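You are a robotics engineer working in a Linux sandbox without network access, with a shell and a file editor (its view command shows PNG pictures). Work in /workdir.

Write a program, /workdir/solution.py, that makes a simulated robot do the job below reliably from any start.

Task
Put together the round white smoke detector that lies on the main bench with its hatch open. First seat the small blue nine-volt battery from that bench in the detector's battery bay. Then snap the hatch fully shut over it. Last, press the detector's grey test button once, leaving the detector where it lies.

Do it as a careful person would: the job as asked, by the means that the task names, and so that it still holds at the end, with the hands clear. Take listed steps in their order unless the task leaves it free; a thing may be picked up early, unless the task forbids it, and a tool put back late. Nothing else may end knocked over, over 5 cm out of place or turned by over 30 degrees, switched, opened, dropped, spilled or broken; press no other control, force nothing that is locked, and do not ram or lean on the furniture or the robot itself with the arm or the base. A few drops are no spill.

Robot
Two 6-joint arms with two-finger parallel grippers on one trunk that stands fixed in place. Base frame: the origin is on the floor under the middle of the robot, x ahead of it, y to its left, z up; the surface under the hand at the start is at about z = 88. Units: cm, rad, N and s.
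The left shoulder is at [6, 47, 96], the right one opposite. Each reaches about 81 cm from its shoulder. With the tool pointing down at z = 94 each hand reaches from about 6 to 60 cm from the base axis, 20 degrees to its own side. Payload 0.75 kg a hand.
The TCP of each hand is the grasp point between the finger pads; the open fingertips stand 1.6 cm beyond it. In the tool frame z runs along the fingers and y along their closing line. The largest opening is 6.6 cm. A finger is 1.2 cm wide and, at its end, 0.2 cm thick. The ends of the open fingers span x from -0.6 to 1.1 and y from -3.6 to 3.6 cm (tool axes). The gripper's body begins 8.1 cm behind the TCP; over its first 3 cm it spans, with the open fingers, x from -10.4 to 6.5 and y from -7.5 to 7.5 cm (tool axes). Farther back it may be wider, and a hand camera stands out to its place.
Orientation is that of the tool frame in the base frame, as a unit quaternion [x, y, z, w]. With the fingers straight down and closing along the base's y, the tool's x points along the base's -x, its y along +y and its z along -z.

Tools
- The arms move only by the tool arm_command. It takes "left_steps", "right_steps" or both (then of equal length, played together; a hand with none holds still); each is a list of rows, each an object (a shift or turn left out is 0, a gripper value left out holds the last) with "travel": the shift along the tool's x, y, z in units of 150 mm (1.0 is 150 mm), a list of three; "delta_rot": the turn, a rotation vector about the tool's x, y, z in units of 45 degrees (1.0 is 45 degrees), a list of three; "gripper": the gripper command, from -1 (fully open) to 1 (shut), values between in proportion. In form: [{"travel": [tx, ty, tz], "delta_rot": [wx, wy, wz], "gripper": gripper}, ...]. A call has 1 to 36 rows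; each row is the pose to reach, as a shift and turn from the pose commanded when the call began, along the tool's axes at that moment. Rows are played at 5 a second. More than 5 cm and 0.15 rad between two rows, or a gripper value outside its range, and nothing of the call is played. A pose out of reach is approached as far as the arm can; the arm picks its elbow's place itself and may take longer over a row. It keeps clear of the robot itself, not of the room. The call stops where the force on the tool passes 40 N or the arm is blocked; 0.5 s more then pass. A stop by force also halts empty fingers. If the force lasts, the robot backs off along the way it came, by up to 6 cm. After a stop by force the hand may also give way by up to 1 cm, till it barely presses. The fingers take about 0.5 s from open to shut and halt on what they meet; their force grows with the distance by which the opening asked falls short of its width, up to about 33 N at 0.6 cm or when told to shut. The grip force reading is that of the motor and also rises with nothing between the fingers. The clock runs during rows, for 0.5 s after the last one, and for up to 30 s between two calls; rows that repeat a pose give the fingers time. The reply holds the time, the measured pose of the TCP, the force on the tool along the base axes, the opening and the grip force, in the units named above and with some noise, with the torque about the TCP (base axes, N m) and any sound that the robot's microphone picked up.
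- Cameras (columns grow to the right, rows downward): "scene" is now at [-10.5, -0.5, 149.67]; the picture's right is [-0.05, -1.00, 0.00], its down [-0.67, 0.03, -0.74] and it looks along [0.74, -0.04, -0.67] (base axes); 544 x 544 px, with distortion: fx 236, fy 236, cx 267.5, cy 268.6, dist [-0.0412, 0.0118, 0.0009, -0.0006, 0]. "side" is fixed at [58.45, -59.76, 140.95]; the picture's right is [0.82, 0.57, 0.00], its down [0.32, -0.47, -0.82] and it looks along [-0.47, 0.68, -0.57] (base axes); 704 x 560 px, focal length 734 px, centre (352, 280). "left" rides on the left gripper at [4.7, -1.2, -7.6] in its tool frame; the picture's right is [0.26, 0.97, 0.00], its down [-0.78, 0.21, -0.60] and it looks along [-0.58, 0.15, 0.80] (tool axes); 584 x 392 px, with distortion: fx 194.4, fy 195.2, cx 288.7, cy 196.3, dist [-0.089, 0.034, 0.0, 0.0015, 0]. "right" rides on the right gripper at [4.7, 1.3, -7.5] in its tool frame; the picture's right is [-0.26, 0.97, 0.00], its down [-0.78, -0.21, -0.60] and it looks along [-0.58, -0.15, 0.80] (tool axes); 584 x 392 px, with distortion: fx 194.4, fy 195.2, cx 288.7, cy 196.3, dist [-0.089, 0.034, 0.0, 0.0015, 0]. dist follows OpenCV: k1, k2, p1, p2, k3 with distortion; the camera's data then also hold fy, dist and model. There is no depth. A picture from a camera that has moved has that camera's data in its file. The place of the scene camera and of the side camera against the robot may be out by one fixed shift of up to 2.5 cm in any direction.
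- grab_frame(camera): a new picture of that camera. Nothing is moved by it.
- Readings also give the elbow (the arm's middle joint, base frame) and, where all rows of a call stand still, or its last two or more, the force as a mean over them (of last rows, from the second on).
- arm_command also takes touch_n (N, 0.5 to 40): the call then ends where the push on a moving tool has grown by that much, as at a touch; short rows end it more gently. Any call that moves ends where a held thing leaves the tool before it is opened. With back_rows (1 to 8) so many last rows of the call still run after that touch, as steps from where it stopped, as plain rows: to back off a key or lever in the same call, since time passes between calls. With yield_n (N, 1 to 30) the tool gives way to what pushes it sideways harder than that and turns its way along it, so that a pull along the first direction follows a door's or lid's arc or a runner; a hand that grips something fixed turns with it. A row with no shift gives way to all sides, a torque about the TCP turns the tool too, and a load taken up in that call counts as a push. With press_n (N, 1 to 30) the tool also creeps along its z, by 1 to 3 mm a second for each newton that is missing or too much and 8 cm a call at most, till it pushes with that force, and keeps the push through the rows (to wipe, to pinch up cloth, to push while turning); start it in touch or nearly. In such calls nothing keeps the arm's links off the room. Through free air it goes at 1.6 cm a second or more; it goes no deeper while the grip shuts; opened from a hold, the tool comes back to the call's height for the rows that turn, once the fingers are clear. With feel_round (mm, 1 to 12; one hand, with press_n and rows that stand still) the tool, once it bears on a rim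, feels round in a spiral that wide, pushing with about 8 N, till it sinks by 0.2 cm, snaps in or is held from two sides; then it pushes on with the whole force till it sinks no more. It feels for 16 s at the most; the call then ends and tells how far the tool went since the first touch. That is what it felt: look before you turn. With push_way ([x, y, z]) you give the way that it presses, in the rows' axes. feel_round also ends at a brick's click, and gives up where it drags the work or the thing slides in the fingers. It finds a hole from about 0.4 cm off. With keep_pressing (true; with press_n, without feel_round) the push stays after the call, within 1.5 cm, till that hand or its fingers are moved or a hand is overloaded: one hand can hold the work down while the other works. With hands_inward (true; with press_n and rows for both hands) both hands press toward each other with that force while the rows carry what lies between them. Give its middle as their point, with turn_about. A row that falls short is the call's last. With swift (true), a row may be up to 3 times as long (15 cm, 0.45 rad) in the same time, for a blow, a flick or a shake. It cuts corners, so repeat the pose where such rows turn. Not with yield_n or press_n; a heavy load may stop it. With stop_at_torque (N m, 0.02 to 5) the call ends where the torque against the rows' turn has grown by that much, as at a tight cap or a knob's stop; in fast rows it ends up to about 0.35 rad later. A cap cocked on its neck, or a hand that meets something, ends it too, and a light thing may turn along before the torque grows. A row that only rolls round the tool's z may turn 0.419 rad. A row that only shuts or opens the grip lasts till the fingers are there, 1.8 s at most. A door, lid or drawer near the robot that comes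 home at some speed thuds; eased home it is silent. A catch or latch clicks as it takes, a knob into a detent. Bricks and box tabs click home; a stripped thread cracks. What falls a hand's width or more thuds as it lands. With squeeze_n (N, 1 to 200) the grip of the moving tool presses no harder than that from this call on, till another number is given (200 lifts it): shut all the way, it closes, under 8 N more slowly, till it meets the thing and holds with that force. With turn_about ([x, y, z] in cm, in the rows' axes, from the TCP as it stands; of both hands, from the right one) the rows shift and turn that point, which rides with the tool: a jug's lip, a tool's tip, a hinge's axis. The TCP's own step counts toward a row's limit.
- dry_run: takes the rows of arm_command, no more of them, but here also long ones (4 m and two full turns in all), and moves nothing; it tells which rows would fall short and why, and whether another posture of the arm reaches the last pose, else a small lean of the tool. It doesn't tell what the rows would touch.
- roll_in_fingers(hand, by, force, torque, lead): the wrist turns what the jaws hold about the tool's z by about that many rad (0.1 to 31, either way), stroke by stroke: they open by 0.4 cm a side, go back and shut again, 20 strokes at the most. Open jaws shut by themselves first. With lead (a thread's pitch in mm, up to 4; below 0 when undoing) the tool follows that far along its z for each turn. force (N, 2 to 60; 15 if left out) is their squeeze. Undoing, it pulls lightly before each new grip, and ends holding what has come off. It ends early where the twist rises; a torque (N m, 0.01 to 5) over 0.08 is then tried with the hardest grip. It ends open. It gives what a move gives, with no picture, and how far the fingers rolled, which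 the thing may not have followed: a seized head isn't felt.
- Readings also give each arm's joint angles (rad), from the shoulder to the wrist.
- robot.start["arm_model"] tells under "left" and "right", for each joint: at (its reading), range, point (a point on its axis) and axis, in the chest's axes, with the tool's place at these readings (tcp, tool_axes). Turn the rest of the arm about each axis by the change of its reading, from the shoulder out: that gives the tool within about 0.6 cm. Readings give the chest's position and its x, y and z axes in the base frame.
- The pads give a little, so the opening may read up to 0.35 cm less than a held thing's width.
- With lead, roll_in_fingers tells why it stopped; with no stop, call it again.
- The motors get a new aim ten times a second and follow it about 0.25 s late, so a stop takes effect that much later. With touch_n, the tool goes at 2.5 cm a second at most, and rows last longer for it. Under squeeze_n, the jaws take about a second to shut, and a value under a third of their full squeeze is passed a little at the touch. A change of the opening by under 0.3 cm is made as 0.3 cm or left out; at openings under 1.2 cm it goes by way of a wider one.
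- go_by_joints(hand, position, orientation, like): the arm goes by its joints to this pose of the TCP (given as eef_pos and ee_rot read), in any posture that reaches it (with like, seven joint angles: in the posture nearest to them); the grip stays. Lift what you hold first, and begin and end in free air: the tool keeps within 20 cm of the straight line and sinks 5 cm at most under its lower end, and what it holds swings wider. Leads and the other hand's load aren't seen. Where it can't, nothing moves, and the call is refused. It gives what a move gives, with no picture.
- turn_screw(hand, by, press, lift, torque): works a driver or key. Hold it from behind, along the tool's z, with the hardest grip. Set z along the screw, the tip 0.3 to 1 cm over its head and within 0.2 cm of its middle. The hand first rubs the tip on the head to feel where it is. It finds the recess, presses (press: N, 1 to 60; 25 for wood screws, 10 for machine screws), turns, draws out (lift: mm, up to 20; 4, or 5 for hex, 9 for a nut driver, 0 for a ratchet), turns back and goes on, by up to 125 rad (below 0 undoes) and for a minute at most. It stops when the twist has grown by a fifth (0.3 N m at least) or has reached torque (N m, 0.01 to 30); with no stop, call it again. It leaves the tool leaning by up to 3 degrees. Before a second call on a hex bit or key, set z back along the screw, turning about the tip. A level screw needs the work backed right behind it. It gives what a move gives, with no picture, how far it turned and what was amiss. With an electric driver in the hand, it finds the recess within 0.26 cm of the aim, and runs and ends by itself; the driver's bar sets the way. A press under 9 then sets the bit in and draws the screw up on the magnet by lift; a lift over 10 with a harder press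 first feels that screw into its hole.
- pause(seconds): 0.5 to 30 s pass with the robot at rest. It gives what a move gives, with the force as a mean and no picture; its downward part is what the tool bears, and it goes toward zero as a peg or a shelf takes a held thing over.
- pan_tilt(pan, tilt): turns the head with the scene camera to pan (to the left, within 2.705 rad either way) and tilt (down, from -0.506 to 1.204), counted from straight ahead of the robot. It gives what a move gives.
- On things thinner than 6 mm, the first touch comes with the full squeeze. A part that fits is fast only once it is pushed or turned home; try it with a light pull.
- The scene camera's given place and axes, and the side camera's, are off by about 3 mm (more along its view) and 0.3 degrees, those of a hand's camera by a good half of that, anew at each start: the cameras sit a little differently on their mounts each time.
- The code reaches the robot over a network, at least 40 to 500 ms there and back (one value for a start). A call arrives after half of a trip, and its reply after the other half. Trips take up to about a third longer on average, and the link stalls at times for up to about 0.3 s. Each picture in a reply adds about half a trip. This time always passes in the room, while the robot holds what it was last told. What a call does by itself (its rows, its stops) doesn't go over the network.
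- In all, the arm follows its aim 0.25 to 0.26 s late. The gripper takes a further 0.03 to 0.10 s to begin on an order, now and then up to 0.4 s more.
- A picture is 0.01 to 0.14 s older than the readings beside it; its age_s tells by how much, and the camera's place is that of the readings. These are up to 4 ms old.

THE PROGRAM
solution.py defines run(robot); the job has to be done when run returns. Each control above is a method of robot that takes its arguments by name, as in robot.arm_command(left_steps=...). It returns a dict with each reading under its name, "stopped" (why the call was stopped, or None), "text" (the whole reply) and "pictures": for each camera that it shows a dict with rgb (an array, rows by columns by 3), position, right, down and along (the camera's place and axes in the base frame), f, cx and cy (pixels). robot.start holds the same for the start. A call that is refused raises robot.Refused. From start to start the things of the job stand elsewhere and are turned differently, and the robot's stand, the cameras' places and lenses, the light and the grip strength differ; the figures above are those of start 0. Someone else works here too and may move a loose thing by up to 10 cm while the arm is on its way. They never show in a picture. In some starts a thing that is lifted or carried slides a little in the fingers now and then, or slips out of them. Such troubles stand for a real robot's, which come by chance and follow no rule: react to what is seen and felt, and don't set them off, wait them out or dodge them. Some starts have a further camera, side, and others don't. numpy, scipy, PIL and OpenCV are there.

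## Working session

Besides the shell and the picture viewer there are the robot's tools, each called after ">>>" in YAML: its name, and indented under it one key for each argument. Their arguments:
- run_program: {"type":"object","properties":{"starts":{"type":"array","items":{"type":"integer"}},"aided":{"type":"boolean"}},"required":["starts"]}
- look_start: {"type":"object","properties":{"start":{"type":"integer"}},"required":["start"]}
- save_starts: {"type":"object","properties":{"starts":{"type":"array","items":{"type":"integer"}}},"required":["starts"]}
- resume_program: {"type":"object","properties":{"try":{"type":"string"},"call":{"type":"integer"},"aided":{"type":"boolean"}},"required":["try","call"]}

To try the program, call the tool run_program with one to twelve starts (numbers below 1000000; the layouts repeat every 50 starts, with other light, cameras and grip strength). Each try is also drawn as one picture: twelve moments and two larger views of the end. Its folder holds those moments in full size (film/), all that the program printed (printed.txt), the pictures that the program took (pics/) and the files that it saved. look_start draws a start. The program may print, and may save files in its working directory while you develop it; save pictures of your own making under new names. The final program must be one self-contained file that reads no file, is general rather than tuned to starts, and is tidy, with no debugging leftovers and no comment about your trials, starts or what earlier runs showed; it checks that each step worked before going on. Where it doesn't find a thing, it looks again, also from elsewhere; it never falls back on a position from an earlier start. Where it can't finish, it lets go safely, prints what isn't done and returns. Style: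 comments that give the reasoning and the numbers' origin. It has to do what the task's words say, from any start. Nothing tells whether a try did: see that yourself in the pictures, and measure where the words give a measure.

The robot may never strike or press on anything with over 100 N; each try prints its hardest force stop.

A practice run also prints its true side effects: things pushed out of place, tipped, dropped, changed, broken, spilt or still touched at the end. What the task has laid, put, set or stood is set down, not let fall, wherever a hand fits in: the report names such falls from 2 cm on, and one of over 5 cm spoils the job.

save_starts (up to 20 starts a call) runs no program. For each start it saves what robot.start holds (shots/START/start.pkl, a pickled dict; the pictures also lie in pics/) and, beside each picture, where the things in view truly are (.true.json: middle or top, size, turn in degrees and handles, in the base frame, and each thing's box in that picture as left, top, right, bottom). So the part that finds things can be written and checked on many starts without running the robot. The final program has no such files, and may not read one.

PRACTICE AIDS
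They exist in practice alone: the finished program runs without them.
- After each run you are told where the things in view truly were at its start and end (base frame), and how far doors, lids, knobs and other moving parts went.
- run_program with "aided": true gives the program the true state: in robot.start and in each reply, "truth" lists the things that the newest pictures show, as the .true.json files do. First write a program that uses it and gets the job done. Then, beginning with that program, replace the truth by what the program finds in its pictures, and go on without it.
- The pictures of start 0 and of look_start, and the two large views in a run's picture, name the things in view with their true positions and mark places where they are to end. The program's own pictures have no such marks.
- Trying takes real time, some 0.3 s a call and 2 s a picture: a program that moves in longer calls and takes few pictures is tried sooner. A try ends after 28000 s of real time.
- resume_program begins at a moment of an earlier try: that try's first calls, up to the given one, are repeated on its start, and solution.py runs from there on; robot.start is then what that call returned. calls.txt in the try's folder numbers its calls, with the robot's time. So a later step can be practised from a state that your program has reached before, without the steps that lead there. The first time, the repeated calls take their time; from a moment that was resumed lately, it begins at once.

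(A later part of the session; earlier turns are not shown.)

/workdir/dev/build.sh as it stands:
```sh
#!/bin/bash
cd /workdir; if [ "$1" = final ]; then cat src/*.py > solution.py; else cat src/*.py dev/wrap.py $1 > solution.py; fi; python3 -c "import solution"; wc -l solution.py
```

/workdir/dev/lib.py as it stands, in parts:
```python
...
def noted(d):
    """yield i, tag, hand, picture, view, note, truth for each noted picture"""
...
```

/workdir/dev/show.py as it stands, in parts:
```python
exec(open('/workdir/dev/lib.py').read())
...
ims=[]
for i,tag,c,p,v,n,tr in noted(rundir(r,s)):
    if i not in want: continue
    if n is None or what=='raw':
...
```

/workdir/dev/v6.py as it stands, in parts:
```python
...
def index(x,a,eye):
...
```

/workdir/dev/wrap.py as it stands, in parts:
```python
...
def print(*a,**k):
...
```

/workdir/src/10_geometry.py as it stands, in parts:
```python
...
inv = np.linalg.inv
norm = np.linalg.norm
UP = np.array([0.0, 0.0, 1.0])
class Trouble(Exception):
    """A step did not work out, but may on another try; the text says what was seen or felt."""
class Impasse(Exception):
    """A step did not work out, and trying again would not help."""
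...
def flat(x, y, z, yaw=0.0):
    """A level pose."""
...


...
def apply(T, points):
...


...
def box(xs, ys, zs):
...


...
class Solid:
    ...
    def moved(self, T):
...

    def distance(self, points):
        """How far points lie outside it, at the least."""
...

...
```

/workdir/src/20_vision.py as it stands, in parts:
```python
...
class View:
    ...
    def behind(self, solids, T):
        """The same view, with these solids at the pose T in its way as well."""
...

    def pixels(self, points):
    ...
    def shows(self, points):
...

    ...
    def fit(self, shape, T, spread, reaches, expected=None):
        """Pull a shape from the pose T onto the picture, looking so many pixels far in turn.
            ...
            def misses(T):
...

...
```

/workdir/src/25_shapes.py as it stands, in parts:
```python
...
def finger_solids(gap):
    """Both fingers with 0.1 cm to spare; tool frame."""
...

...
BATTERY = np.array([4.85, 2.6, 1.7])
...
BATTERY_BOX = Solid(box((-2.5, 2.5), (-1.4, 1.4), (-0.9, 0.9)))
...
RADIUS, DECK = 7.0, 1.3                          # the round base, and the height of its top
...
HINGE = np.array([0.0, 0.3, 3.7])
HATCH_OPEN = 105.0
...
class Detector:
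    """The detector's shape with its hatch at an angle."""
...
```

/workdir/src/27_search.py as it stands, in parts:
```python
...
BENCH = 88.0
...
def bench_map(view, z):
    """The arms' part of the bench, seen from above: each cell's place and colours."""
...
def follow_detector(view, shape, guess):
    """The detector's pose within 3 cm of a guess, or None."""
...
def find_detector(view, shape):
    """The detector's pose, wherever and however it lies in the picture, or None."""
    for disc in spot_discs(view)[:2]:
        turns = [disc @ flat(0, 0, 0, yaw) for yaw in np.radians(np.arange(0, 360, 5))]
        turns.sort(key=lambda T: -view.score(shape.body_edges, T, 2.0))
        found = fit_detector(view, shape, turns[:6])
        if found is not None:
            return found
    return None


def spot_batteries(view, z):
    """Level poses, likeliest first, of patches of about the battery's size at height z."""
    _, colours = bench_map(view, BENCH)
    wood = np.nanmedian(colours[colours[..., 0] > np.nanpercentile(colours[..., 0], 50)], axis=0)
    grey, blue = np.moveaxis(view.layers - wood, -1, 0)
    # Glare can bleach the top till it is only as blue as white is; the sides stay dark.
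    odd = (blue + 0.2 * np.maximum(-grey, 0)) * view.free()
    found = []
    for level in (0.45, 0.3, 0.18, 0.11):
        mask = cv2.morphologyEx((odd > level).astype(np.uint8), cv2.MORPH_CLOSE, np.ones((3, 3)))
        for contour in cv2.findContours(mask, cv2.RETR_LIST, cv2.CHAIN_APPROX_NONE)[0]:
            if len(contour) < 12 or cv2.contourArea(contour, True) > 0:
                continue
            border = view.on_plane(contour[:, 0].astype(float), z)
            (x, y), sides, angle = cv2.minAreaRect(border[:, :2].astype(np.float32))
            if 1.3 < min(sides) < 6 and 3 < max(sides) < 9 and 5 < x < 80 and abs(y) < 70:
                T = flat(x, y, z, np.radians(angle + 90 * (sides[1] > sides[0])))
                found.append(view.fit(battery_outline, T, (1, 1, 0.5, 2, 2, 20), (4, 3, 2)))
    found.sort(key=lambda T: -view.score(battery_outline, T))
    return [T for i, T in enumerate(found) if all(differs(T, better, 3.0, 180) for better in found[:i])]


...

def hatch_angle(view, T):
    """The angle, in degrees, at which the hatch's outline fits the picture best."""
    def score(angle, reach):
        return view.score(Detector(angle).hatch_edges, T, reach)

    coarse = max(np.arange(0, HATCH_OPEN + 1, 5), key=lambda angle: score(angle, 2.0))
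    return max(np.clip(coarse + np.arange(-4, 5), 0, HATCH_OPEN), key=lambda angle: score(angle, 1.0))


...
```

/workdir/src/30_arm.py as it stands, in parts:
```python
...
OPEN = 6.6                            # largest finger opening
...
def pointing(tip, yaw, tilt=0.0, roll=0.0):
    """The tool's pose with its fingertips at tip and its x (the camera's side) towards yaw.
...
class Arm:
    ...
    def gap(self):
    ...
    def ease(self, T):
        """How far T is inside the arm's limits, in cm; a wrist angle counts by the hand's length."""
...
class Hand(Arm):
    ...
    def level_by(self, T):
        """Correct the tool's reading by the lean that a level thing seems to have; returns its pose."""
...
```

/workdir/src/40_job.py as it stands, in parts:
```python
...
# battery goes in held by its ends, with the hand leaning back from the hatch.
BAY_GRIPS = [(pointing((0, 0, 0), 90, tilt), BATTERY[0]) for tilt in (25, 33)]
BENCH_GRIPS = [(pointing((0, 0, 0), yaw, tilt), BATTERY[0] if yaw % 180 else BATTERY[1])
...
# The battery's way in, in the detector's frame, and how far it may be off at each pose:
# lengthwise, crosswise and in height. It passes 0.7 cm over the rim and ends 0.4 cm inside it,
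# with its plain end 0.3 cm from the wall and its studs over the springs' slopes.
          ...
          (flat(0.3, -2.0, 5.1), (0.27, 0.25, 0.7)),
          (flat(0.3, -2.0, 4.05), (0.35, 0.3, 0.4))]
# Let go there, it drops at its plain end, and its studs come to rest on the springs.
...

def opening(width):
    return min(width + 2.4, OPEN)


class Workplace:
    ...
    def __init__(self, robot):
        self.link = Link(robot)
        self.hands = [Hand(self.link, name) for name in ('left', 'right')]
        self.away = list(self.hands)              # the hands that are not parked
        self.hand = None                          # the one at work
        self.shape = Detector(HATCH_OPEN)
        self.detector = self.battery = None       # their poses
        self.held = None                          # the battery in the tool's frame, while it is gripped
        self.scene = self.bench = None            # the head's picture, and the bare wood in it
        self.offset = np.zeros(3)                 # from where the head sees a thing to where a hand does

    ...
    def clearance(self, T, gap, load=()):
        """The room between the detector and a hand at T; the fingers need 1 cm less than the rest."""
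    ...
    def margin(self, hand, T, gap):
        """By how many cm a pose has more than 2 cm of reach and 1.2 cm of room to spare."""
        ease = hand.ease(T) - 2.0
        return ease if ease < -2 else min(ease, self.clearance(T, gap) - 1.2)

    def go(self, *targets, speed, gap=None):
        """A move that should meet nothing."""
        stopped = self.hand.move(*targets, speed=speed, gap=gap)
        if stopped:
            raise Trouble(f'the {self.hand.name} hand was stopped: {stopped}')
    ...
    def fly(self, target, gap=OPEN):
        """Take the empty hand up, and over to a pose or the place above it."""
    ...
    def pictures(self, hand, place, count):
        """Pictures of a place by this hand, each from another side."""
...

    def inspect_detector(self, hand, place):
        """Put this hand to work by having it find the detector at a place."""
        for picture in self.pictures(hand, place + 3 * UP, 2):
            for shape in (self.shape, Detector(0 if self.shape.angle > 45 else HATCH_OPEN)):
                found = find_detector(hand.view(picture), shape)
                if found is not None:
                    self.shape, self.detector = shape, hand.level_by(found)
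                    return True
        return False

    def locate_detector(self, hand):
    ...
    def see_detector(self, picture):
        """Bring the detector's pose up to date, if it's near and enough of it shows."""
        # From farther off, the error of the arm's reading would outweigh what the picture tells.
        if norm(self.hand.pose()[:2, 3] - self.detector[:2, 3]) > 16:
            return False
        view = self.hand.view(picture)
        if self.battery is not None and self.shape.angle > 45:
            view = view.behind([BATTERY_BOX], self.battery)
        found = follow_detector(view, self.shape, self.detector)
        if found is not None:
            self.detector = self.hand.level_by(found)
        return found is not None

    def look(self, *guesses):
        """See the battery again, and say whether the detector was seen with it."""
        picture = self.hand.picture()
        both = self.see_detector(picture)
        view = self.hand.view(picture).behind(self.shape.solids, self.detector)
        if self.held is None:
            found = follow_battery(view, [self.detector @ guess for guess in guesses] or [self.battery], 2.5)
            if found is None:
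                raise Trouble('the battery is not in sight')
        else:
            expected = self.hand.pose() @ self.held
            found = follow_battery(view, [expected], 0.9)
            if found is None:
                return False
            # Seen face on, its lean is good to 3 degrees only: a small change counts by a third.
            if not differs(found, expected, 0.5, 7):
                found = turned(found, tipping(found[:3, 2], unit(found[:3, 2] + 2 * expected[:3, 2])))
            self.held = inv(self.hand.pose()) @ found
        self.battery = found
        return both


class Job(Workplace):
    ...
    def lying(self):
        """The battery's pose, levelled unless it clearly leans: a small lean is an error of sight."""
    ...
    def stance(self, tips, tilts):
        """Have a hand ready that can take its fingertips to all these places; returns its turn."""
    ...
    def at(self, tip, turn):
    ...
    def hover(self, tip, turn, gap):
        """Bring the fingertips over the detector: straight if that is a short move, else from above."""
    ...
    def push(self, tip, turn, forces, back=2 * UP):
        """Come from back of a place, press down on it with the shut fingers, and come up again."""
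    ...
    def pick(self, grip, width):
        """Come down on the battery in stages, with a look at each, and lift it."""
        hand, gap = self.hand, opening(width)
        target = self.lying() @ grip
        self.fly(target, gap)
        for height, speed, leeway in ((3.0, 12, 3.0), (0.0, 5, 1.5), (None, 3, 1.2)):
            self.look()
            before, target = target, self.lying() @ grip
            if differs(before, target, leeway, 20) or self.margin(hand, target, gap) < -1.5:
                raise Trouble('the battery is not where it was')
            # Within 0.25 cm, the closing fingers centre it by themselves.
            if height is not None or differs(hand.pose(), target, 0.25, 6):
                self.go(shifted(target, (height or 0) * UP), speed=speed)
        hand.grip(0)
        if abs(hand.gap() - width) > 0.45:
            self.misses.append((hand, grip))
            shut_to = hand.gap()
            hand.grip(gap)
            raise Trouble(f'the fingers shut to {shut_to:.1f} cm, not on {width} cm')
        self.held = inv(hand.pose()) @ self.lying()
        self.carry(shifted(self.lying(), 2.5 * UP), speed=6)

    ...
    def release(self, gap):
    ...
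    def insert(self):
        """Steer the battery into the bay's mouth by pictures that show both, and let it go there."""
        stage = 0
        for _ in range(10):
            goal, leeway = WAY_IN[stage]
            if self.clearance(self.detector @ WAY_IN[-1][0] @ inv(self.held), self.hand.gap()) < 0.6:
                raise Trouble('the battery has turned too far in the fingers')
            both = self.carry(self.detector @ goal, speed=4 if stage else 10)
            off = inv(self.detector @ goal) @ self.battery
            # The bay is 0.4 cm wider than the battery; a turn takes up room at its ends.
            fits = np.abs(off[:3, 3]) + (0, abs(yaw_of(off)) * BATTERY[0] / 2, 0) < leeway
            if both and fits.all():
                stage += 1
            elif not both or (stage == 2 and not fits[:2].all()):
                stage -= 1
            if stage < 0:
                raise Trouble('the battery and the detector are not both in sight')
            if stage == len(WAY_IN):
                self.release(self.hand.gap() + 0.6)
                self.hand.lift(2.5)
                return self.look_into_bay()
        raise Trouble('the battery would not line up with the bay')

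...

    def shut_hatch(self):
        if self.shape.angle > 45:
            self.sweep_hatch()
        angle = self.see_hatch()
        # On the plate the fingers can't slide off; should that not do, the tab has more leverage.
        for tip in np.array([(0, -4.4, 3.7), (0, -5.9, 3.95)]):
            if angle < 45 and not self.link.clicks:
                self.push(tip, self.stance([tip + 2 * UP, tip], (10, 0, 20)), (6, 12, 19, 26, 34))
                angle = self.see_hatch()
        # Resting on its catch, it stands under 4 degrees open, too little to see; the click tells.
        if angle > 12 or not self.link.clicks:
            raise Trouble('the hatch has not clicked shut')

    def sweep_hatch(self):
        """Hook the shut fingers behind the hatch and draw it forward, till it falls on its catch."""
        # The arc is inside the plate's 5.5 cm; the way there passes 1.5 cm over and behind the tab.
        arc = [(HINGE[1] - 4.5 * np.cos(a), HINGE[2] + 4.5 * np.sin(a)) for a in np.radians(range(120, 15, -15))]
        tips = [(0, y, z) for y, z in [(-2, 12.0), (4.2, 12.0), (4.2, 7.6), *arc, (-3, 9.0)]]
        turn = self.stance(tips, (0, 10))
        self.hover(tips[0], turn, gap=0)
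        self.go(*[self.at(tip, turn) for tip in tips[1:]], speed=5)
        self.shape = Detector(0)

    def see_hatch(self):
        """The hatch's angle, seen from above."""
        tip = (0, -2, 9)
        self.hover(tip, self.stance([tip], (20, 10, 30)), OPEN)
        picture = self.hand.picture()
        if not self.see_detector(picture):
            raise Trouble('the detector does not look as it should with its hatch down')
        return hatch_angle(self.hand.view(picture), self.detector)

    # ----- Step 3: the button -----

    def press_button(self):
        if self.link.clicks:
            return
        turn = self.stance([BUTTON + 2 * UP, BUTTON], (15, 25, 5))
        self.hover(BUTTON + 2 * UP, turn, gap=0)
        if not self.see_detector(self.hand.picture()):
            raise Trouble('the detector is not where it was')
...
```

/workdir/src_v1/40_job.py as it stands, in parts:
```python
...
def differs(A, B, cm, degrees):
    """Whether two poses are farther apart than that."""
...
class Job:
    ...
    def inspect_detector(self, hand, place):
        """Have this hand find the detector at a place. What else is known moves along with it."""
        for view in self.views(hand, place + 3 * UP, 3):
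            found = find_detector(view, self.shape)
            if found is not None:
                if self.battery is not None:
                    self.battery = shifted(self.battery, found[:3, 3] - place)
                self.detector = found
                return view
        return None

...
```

```bash
cd /workdir && cp -r src src_v2 && python3 - <<'E'
import re
p='/workdir/src/40_job.py'; s=open(p).read()
def rep(a,b,n=1):
    global s
    assert s.count(a)==n,(a,s.count(a)); s=s.replace(a,b)
rep("BAY_GRIPS = [(pointing((0, 0, 0), 90, tilt), BATTERY[0]) for tilt in (25, 33)]",
    "BAY_GRIPS = [(pointing((0, 0, 0.1), 90, tilt), BATTERY[0]) for tilt in (25, 33)]")
rep("ends 0.4 cm inside it","ends 0.3 cm inside it")
rep("(flat(0.3, -2.0, 4.05), (0.35, 0.3, 0.4))]","(flat(0.3, -2.0, 4.15), (0.35, 0.3, 0.35))]")
rep("""def opening(width):
    return min(width + 2.4, OPEN)
""","""def opening(width):
    \"\"\"Room enough for the arm's play of 0.5 cm either way, and little more, lest a finger meet something.\"\"\"
    return min(width + 1.9, OPEN)
""")
rep("""        self.shape = Detector(HATCH_OPEN)
        self.detector = self.battery = None       # their poses
""","""        self.shape = Detector(HATCH_OPEN)         # the detector as it was last seen
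        self.shapes = [self.shape]                # and as it may be by now
        self.detector = self.battery = None       # their poses
        self.neighbours = np.zeros((0, 3))        # points on things that lie close to the battery
""")
rep("""        ease = hand.ease(T) - 2.0
        return ease if ease < -2 else min(ease, self.clearance(T, gap) - 1.2)
""","""        ease = hand.ease(T) - 2.0
        if ease < -2:
            return ease
        # A neighbour is low, and can only be in the way of the fingertips, which need 0.4 cm.
        beside = min(solid.distance(apply(inv(T), self.neighbours)).min(initial=9) for solid in finger_solids(gap))
        return min(ease, self.clearance(T, gap) - 1.2, 2 * (beside - 0.4))
""")
rep("""    def inspect_detector(self, hand, place):
        \"\"\"Put this hand to work by having it find the detector at a place.\"\"\"
        for picture in self.pictures(hand, place + 3 * UP, 2):
            for shape in (self.shape, Detector(0 if self.shape.angle > 45 else HATCH_OPEN)):
                found = find_detector(hand.view(picture), shape)
                if found is not None:
                    self.shape, self.detector = shape, hand.level_by(found)
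                    return True
        return False
""","""    def recognise(self, view, find):
        \"\"\"Take the detector's pose and shape from the best of the fits that find gives; say if there is one.\"\"\"
        fits = [(shape, find(view, shape)) for shape in self.shapes]
        fits = [(shape, T) for shape, T in fits if T is not None]
        if fits:
            self.shape, found = max(fits, key=lambda fit: view.score(fit[0].edges, fit[1]))
            self.detector = self.hand.level_by(found)
        return bool(fits)

    def inspect_detector(self, hand, place):
        \"\"\"Put this hand to work by having it find the detector at a place.\"\"\"
        return any(self.recognise(hand.view(picture), find_detector)
                   for picture in self.pictures(hand, place + 3 * UP, 2))
""")
rep("""                if found is not None:
                    self.battery = found
                    return
        raise Impasse('no battery was found')
""","""                if found is not None:
                    self.battery, self.neighbours = found, find_neighbours(view, found, self.detector)
                    return
        raise Impasse('no battery was found')
""")
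rep("""        if self.battery is not None and self.shape.angle > 45:
            view = view.behind([BATTERY_BOX], self.battery)
        found = follow_detector(view, self.shape, self.detector)
        if found is not None:
            self.detector = self.hand.level_by(found)
        return found is not None
""","""        if self.battery is not None:
            view = view.behind([BATTERY_BOX], self.battery)
        return self.recognise(view, functools.partial(follow_detector, guess=self.detector))
""")
rep("""                raise Trouble('the battery is not in sight')
        else:
""","""                raise Trouble('the battery is not in sight')
            self.neighbours = find_neighbours(view, found, self.detector)
        else:
""")
rep("""        target = self.lying() @ grip
        self.fly(target, gap)
""","""        target = self.lying() @ grip
        least = min(self.margin(hand, target, gap) - 0.5, -0.5)
        self.fly(target, gap)
""")
rep("""            if differs(before, target, leeway, 20) or self.margin(hand, target, gap) < -1.5:
                raise Trouble('the battery is not where it was')
""","""            if differs(before, target, leeway, 20):
                raise Trouble('the battery is not where it was')
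            if height == 3.0 and self.margin(hand, target, gap) < least:
                self.misses.append((hand, grip))
                raise Trouble('there is less room for this grip than it seemed')
""")
rep("""                self.release(self.hand.gap() + 0.6)
""","""                # Opened by 0.6 cm, fingertips that dip below the rim would wedge between the bay's ends.
                self.release(self.hand.gap() + 0.4)
""")
a=s.index("    def shut_hatch(self):"); b=s.index("    # ----- Step 3")
s=s[:a]+'''    def shut_hatch(self):
        # The hinge has friction enough for the hatch to stay at any angle; 10 degrees off, it still fits.
        self.shapes = [Detector(angle) for angle in (0, 20, 40, 60, 80, HATCH_OPEN)]
        if self.shape.angle > 45:
            self.sweep_hatch()
        angle = self.see_hatch()
        # The tab gives the most leverage; on the plate the fingers can't slide off.
        for tip in np.array([(0, -5.7, 3.95), (0, -4.4, 3.7)]):
            if angle < 45 and not self.link.clicks:
                self.push(tip, self.stance([tip + 2 * UP, tip], (10, 0, 20)), (6, 11, 17, 24, 32))
                angle = self.see_hatch()
        # Resting on its catch, it stands under 4 degrees open, too little to see; the click tells.
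        if angle > 12 or not self.link.clicks:
            raise Trouble('the hatch has not clicked shut')
        self.shapes = self.shapes[:1]

    def sweep_hatch(self):
        """Hook the shut fingers behind the hatch, and draw it forward and down nearly to its catch."""
        # The arc is inside the plate's 5.5 cm; the way there passes 1.5 cm over and behind the tab.
        angles = np.radians([120, 105, 90, 75, 60, 45, 30, 17, 17])
        arc = zip(HINGE[1] - 4.5 * np.cos(angles), HINGE[2] + 4.5 * np.sin(angles))
        tips = [(0, y, z) for y, z in [(-2, 12.0), (4.2, 12.0), (4.2, 7.6), *arc, (-3, 9.0)]]
        turn = self.stance(tips, (0, 10))
        self.hover(tips[0], turn, gap=0)
        self.go(*[self.at(tip, turn) for tip in tips[1:]], speed=5)
        self.shape = Detector(20)

    def see_hatch(self):
        """The hatch's angle, seen from above."""
        tip = (0, -2, 9)
        self.hover(tip, self.stance([tip], (20, 10, 30)), OPEN)
        picture = self.hand.picture()
        if not self.see_detector(picture):
            raise Trouble('the detector is not where it was')
        return hatch_angle(self.hand.view(picture), self.detector)

'''+s[b:]
open(p,'w').write(s)

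p='/workdir/src/27_search.py'; s=open(p).read()
rep('''def spot_batteries(view, z):
    """Level poses, likeliest first, of patches of about the battery's size at height z."""
    _, colours = bench_map(view, BENCH)
    wood = np.nanmedian(colours[colours[..., 0] > np.nanpercentile(colours[..., 0], 50)], axis=0)
    grey, blue = np.moveaxis(view.layers - wood, -1, 0)
''','''def wood_colour(view):
    """The usual greyness and blueness of the bench's brighter half."""
    _, colours = bench_map(view, BENCH)
    return np.nanmedian(colours[colours[..., 0] > np.nanpercentile(colours[..., 0], 50)], axis=0)


def spot_batteries(view, z):
    """Level poses, likeliest first, of patches of about the battery's size at height z."""
    grey, blue = np.moveaxis(view.layers - wood_colour(view), -1, 0)
''')
rep('''def hatch_angle(view, T):''','''def find_neighbours(view, battery, detector):
    """Points on white things other than the detector near the battery, taken to be as high as it is."""
    steps = np.arange(-7, 7, 0.25)
    places = battery[:3, 3] + box(steps, steps, [BATTERY[2] / 2])
    seen = view.behind([BATTERY_BOX], battery).shows(places) & (norm(places - detector[:3, 3], axis=1) > RADIUS + 1.5)
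    grey, blue = np.moveaxis(view.colours(view.pixels(places.reshape(len(steps), -1, 3))) - wood_colour(view), -1, 0)
    # White is bluer than wood by 0.08 or more; what is under 2 cm across is glare or a fringe.
    white = np.uint8(seen.reshape(blue.shape) & (blue > 0.07) & (grey > -0.6))
    return places[cv2.morphologyEx(white, cv2.MORPH_OPEN, np.ones((9, 9))).ravel() > 0]


def hatch_angle(view, T):''')
open(p,'w').write(s)
E
sed -n 60,100p dev/lib.py
cat > dev/z2.py <<'E'
exec(open('/workdir/dev/lib.py').read())
for d in sorted(glob.glob('/workdir/runs/01[5-9]_*')+glob.glob('/workdir/runs/02*')):
    out=[]
    for i,tag,c,p,v,n,tr in noted(d):
        if n is None or n['held'] is not None or n['battery'] is None or tag not in ('pick','locate_battery','set_down',''): continue
        v=v.behind(Detector(n['angle']).solids,n['detector'])
        P=find_neighbours(v,n['battery'],n['detector'])
        if len(P): out.append('#%d n%d d%.1f'%(i+1,len(P),BATTERY_BOX.distance(apply(inv(n['battery']),P)).min()))
    print(d[-11:],*out)
E
python3 dev/z2.py
```

```text
def handview(run,h,p,rd,mrun=None):
    Tt=toolpose(rd,h)
    return View(p,Tt@mount(mrun or run,h),[s.moved(Tt) for s in finger_solids(rd[h+'_finger_gap'])])
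def bat_truth(tr):
    b=tr['nine-volt battery']; return flat(*b['centre'],np.radians(b['yaw']))
def det_truth(tr):
    b=tr['smoke detector']; return flat(*b['centre'][:2],88,np.radians(b['yaw']))
def rundir(r,s): return '/workdir/runs/%03d_start%d'%(r,s)
def noted(d):
    """yield i, tag, hand, picture, view, note, truth for each noted picture"""
    notes=pickle.load(open(d+'/notes.pkl','rb'))
    mounts={}
    fr=list(frames(d))
    for i,tag,c,p,rd,tr in fr:
        if i in notes and notes[i]['mount'] is not None: mounts[c]=notes[i]['mount']
    last=None
    for i,tag,c,p,rd,tr in fr:
        if i<2 or c not in mounts: continue
        T=toolpose(rd,c)
        if notes.get(i) and notes[i].get('skew') is not None: T=turned(T,notes[i]['skew'])
        v=View(p,T@mounts[c]).behind(finger_solids(rd[c+'_finger_gap']),T); v.tool=T; v.gap=rd[c+'_finger_gap']
        yield i,tag,c,p,v,notes.get(i),tr
def dset(name='set1'): return pickle.load(open('/workdir/dev/%s.pkl'%name,'rb'))
def eview(e): return View(e['p'],e['tool']@e['mount']).behind(finger_solids(e['gap']),e['tool'])
def eshape(e): return Detector(max(0,e['tr']['battery hatch']['now']))
def ebat(e):
    b=e['tr']['nine-volt battery']; return flat(*b['centre'],np.radians(b['yaw']))@pose(rotvec=(0,-np.radians(b['tilt']) if b['tilt']>9 else 0,0))
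def held(e): return 2<e['gap']<4.86 and e['tag'] in('insert','set_down','let_go','pick') and norm(e['tool'][:3,3]-ebat(e)[:3,3])<3.5
015_start10 #14 n106 d-0.1 #16 n81 d-0.1
015_start15 #40 n183 d-0.1 #42 n184 d-0.1 #44 n171 d-0.1
015_start16 #10 n141 d-0.1 #15 n186 d-0.1 #17 n81 d-0.1 #41 n185 d-0.2 #47 n189 d-0.1 #52 n195 d-0.1 #54 n198 d-0.1 #56 n198 d-0.1
/015_start2
015_start30 #14 n81 d-0.2
/015_start5 #15 n149 d-0.1 #17 n139 d-0.1 #19 n147 d-0.1 #33 n160 d-0.1 #73 n159 d-0.1 #113 n169 d-0.1 #153 n169 d-0.1 #193 n177 d-0.1 #233 n160 d-0.1 #273 n168 d-0.1
016_start16 #28 n172 d-0.1 #44 n184 d-0.1 #46 n185 d-0.1 #48 n180 d-0.1
016_start21 #12 n196 d-0.1 #14 n177 d-0.1 #16 n176 d-0.1
/016_start3 #10 n212 d-0.1 #12 n185 d-0.2 #14 n180 d-0.1 #16 n161 d-0.1 #24 n169 d-0.1 #26 n183 d-0.1 #28 n182 d-0.1 #30 n142 d-0.1
016_start30
/016_start5 #10 n81 d-0.2 #12 n81 d-0.1 #20 n139 d-0.2
/016_start7 #14 n206 d-0.1 #16 n164 d-0.1
/017_start0 #13 n106 d-0.1 #15 n81 d-0.1
/017_start1 #12 n178 d-0.2 #14 n169 d-0.1 #22 n81 d-0.2 #24 n90 d-0.2 #26 n126 d-0.2 #28 n81 d-0.2
017_start11 #10 n455 d-0.1 #12 n320 d-0.1 #14 n129 d2.3 #20 n1073 d-0.1 #22 n826 d-0.2 #24 n382 d1.6 #26 n302 d1.8 #42 n160 d-0.2
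017_start12 #10 n81 d-0.2
017_start13 #10 n175 d-0.1
017_start14 #10 n81 d-0.1 #12 n106 d-0.1 #32 n184 d-0.1 #34 n90 d-0.1
017_start17 #28 n159 d-0.1 #50 n176 d-0.2
017_start18 #12 n158 d-0.1 #14 n169 d-0.1 #22 n169 d-0.1 #24 n159 d-0.2 #26 n158 d-0.2
/017_start4 #10 n164 d-0.1 #13 n192 d-0.1 #15 n193 d-0.1 #17 n193 d-0.1
/017_start6 #10 n180 d-0.1 #12 n150 d-0.1 #33 n174 d-0.2
/017_start8
/017_start9 #10 n81 d-0.1 #12 n145 d-0.1 #14 n41 d6.2 #20 n81 d-0.1 #24 n129 d1.9
```

```bash
cd /workdir && python3 - <<'E'
p='/workdir/src/27_search.py'; s=open(p).read()
a=s.index("def find_neighbours"); b=s.index("def hatch_angle")
s=s[:a]+'''def find_neighbours(view, battery, detector):
    """Points on white things other than the detector near the battery, taken to be as high as it is."""
    steps = np.arange(-7, 7, 0.25)
    places = battery[:3, 3] + box(steps, steps, [BATTERY[2] / 2])
    other = (BATTERY_BOX.moved(battery).distance(places) > 0.3) & (norm(places - detector[:3, 3], axis=1) > RADIUS + 1.5)
    seen = view.behind([BATTERY_BOX], battery).shows(places) & other
    grey, blue = np.moveaxis(view.colours(view.pixels(places[None]))[0] - wood_colour(view), -1, 0)
    # White is bluer than wood by 0.08 or more; what is under 2 cm across is glare or a fringe.
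    white = np.uint8(seen & (blue > 0.07) & (grey > -0.6)).reshape(len(steps), -1)
    return places[cv2.morphologyEx(white, cv2.MORPH_OPEN, np.ones((9, 9))).ravel() > 0]


'''+s[b:]
open(p,'w').write(s)
E
python3 dev/z2.py
```

```text
015_start10
015_start15
015_start16
/015_start2
015_start30
/015_start5
016_start16
016_start21
/016_start3
016_start30
/016_start5
/016_start7
/017_start0
/017_start1
017_start11 #10 n283 d2.8 #12 n192 d2.9 #14 n129 d2.3 #20 n876 d1.3 #22 n696 d1.3 #24 n382 d1.6 #26 n302 d1.8
017_start12
017_start13
017_start14
017_start17
017_start18
/017_start4
/017_start6
/017_start8
/017_start9 #14 n41 d6.2 #24 n129 d1.9
```

```bash
cd /workdir && sed -n 5,22p runs/017_start9/trace.txt | cut -c1-150; python3 dev/show.py 17 9 "14,24" raw; dev/build.sh
```

```text
 #10 r locate_ba=None g6.6 d [44.7 5.2 87.8] y-89 | [19.7 -8.7 1.5] y120 l5 | T [19.5 -8.3 0.8] y119 l0 d [45.0 5.0] y-90 h105
>> plan #10 t=15
   plan right yaw 90 tilt 33 -
>> pick #10 t=15
 #12 r look=Fals g6.6 d [44.7 5.2 87.8] y-89 | [19.1 -8.8 0.4] y119 l3 | T [19.5 -8.3 0.8] y119 l0 d [45.0 5.0] y-90 h105
 #14 r look=Fals g6.6 d [44.7 5.2 87.8] y-89 | [27.7 -9.2 0.6] y119 l2 | T [27.8 -8.8 0.8] y119 l0 d [45.0 5.0] y-90 h105
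Trying again: the battery is not where it was.
>> let_go #14 t=22
>> inspect_detector #15 t=25
 #18 r inspect_d=True g6.6 d [44.6 5.2 87.8] y-89 | [27.7 -9.1 0.6] y119 l2 | T [27.8 -8.8 0.8] y119 l0 d [45.0 5.0] y-90 h105
>> locate_battery #18 t=30
 #20 r locate_ba=None g6.6 d [44.6 5.2 87.8] y-89 | [27.7 -9.6 0.4] y120 l2 | T [27.8 -8.8 0.8] y119 l0 d [45.0 5.0] y-90 h105
>> plan #20 t=34
   plan right yaw 90 tilt 33 -
>> pick #20 t=34
 #22 r look=Fals g6.6 d [44.6 5.2 87.8] y-89 | [27.5 -9.3 0.3] y119 l3 | T [27.8 -8.8 0.8] y119 l0 d [45.0 5.0] y-90 h105
 #24 r look=Fals g6.6 d [44.6 5.2 87.8] y-89 | [27.7 -9.3 0.5] y119 l2 | T [27.8 -8.8 0.8] y119 l0 d [45.0 5.0] y-90 h105
 #26 r look=Fals g6.6 d [44.6 5.2 87.8] y-89 | [27.7 -9.2 0.6] y119 l2 | T [27.8 -8.8 0.8] y119 l0 d [45.0 5.0] y-90 h105
1554 solution.py
```

View /workdir/dev/a.png

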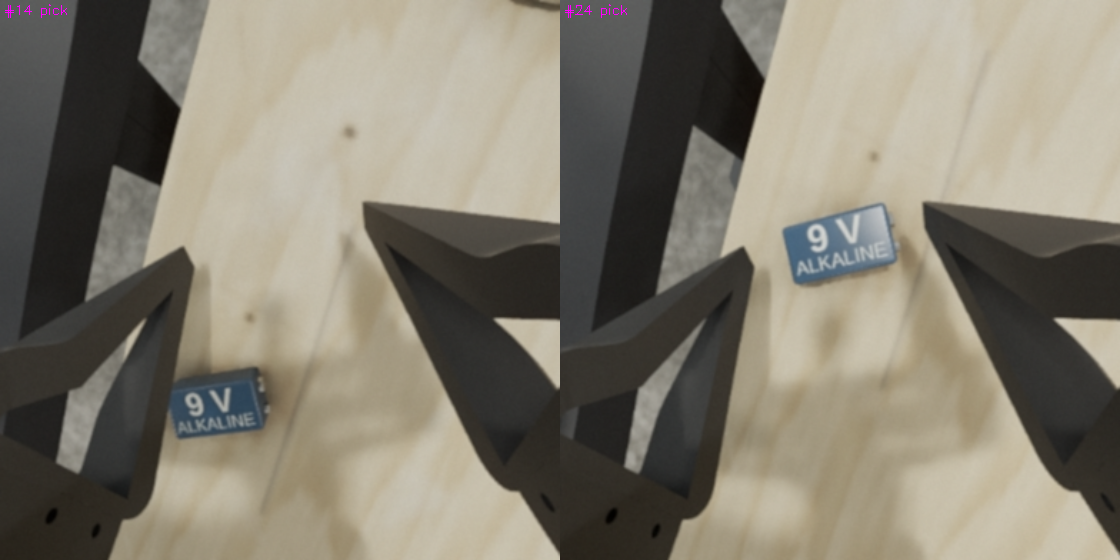

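```bash
cd /workdir && sed -i 's/(blue > 0.07) \& (grey > -0.6)/(blue > 0.07) \& (grey > -0.35)/' src/27_search.py && python3 dev/z2.py | grep '#'; dev/build.sh
```

```text
017_start11 #10 n283 d2.8 #12 n192 d2.9 #14 n129 d2.3 #20 n876 d1.3 #22 n696 d1.3 #24 n382 d1.6 #26 n302 d1.8
1554 solution.py
```

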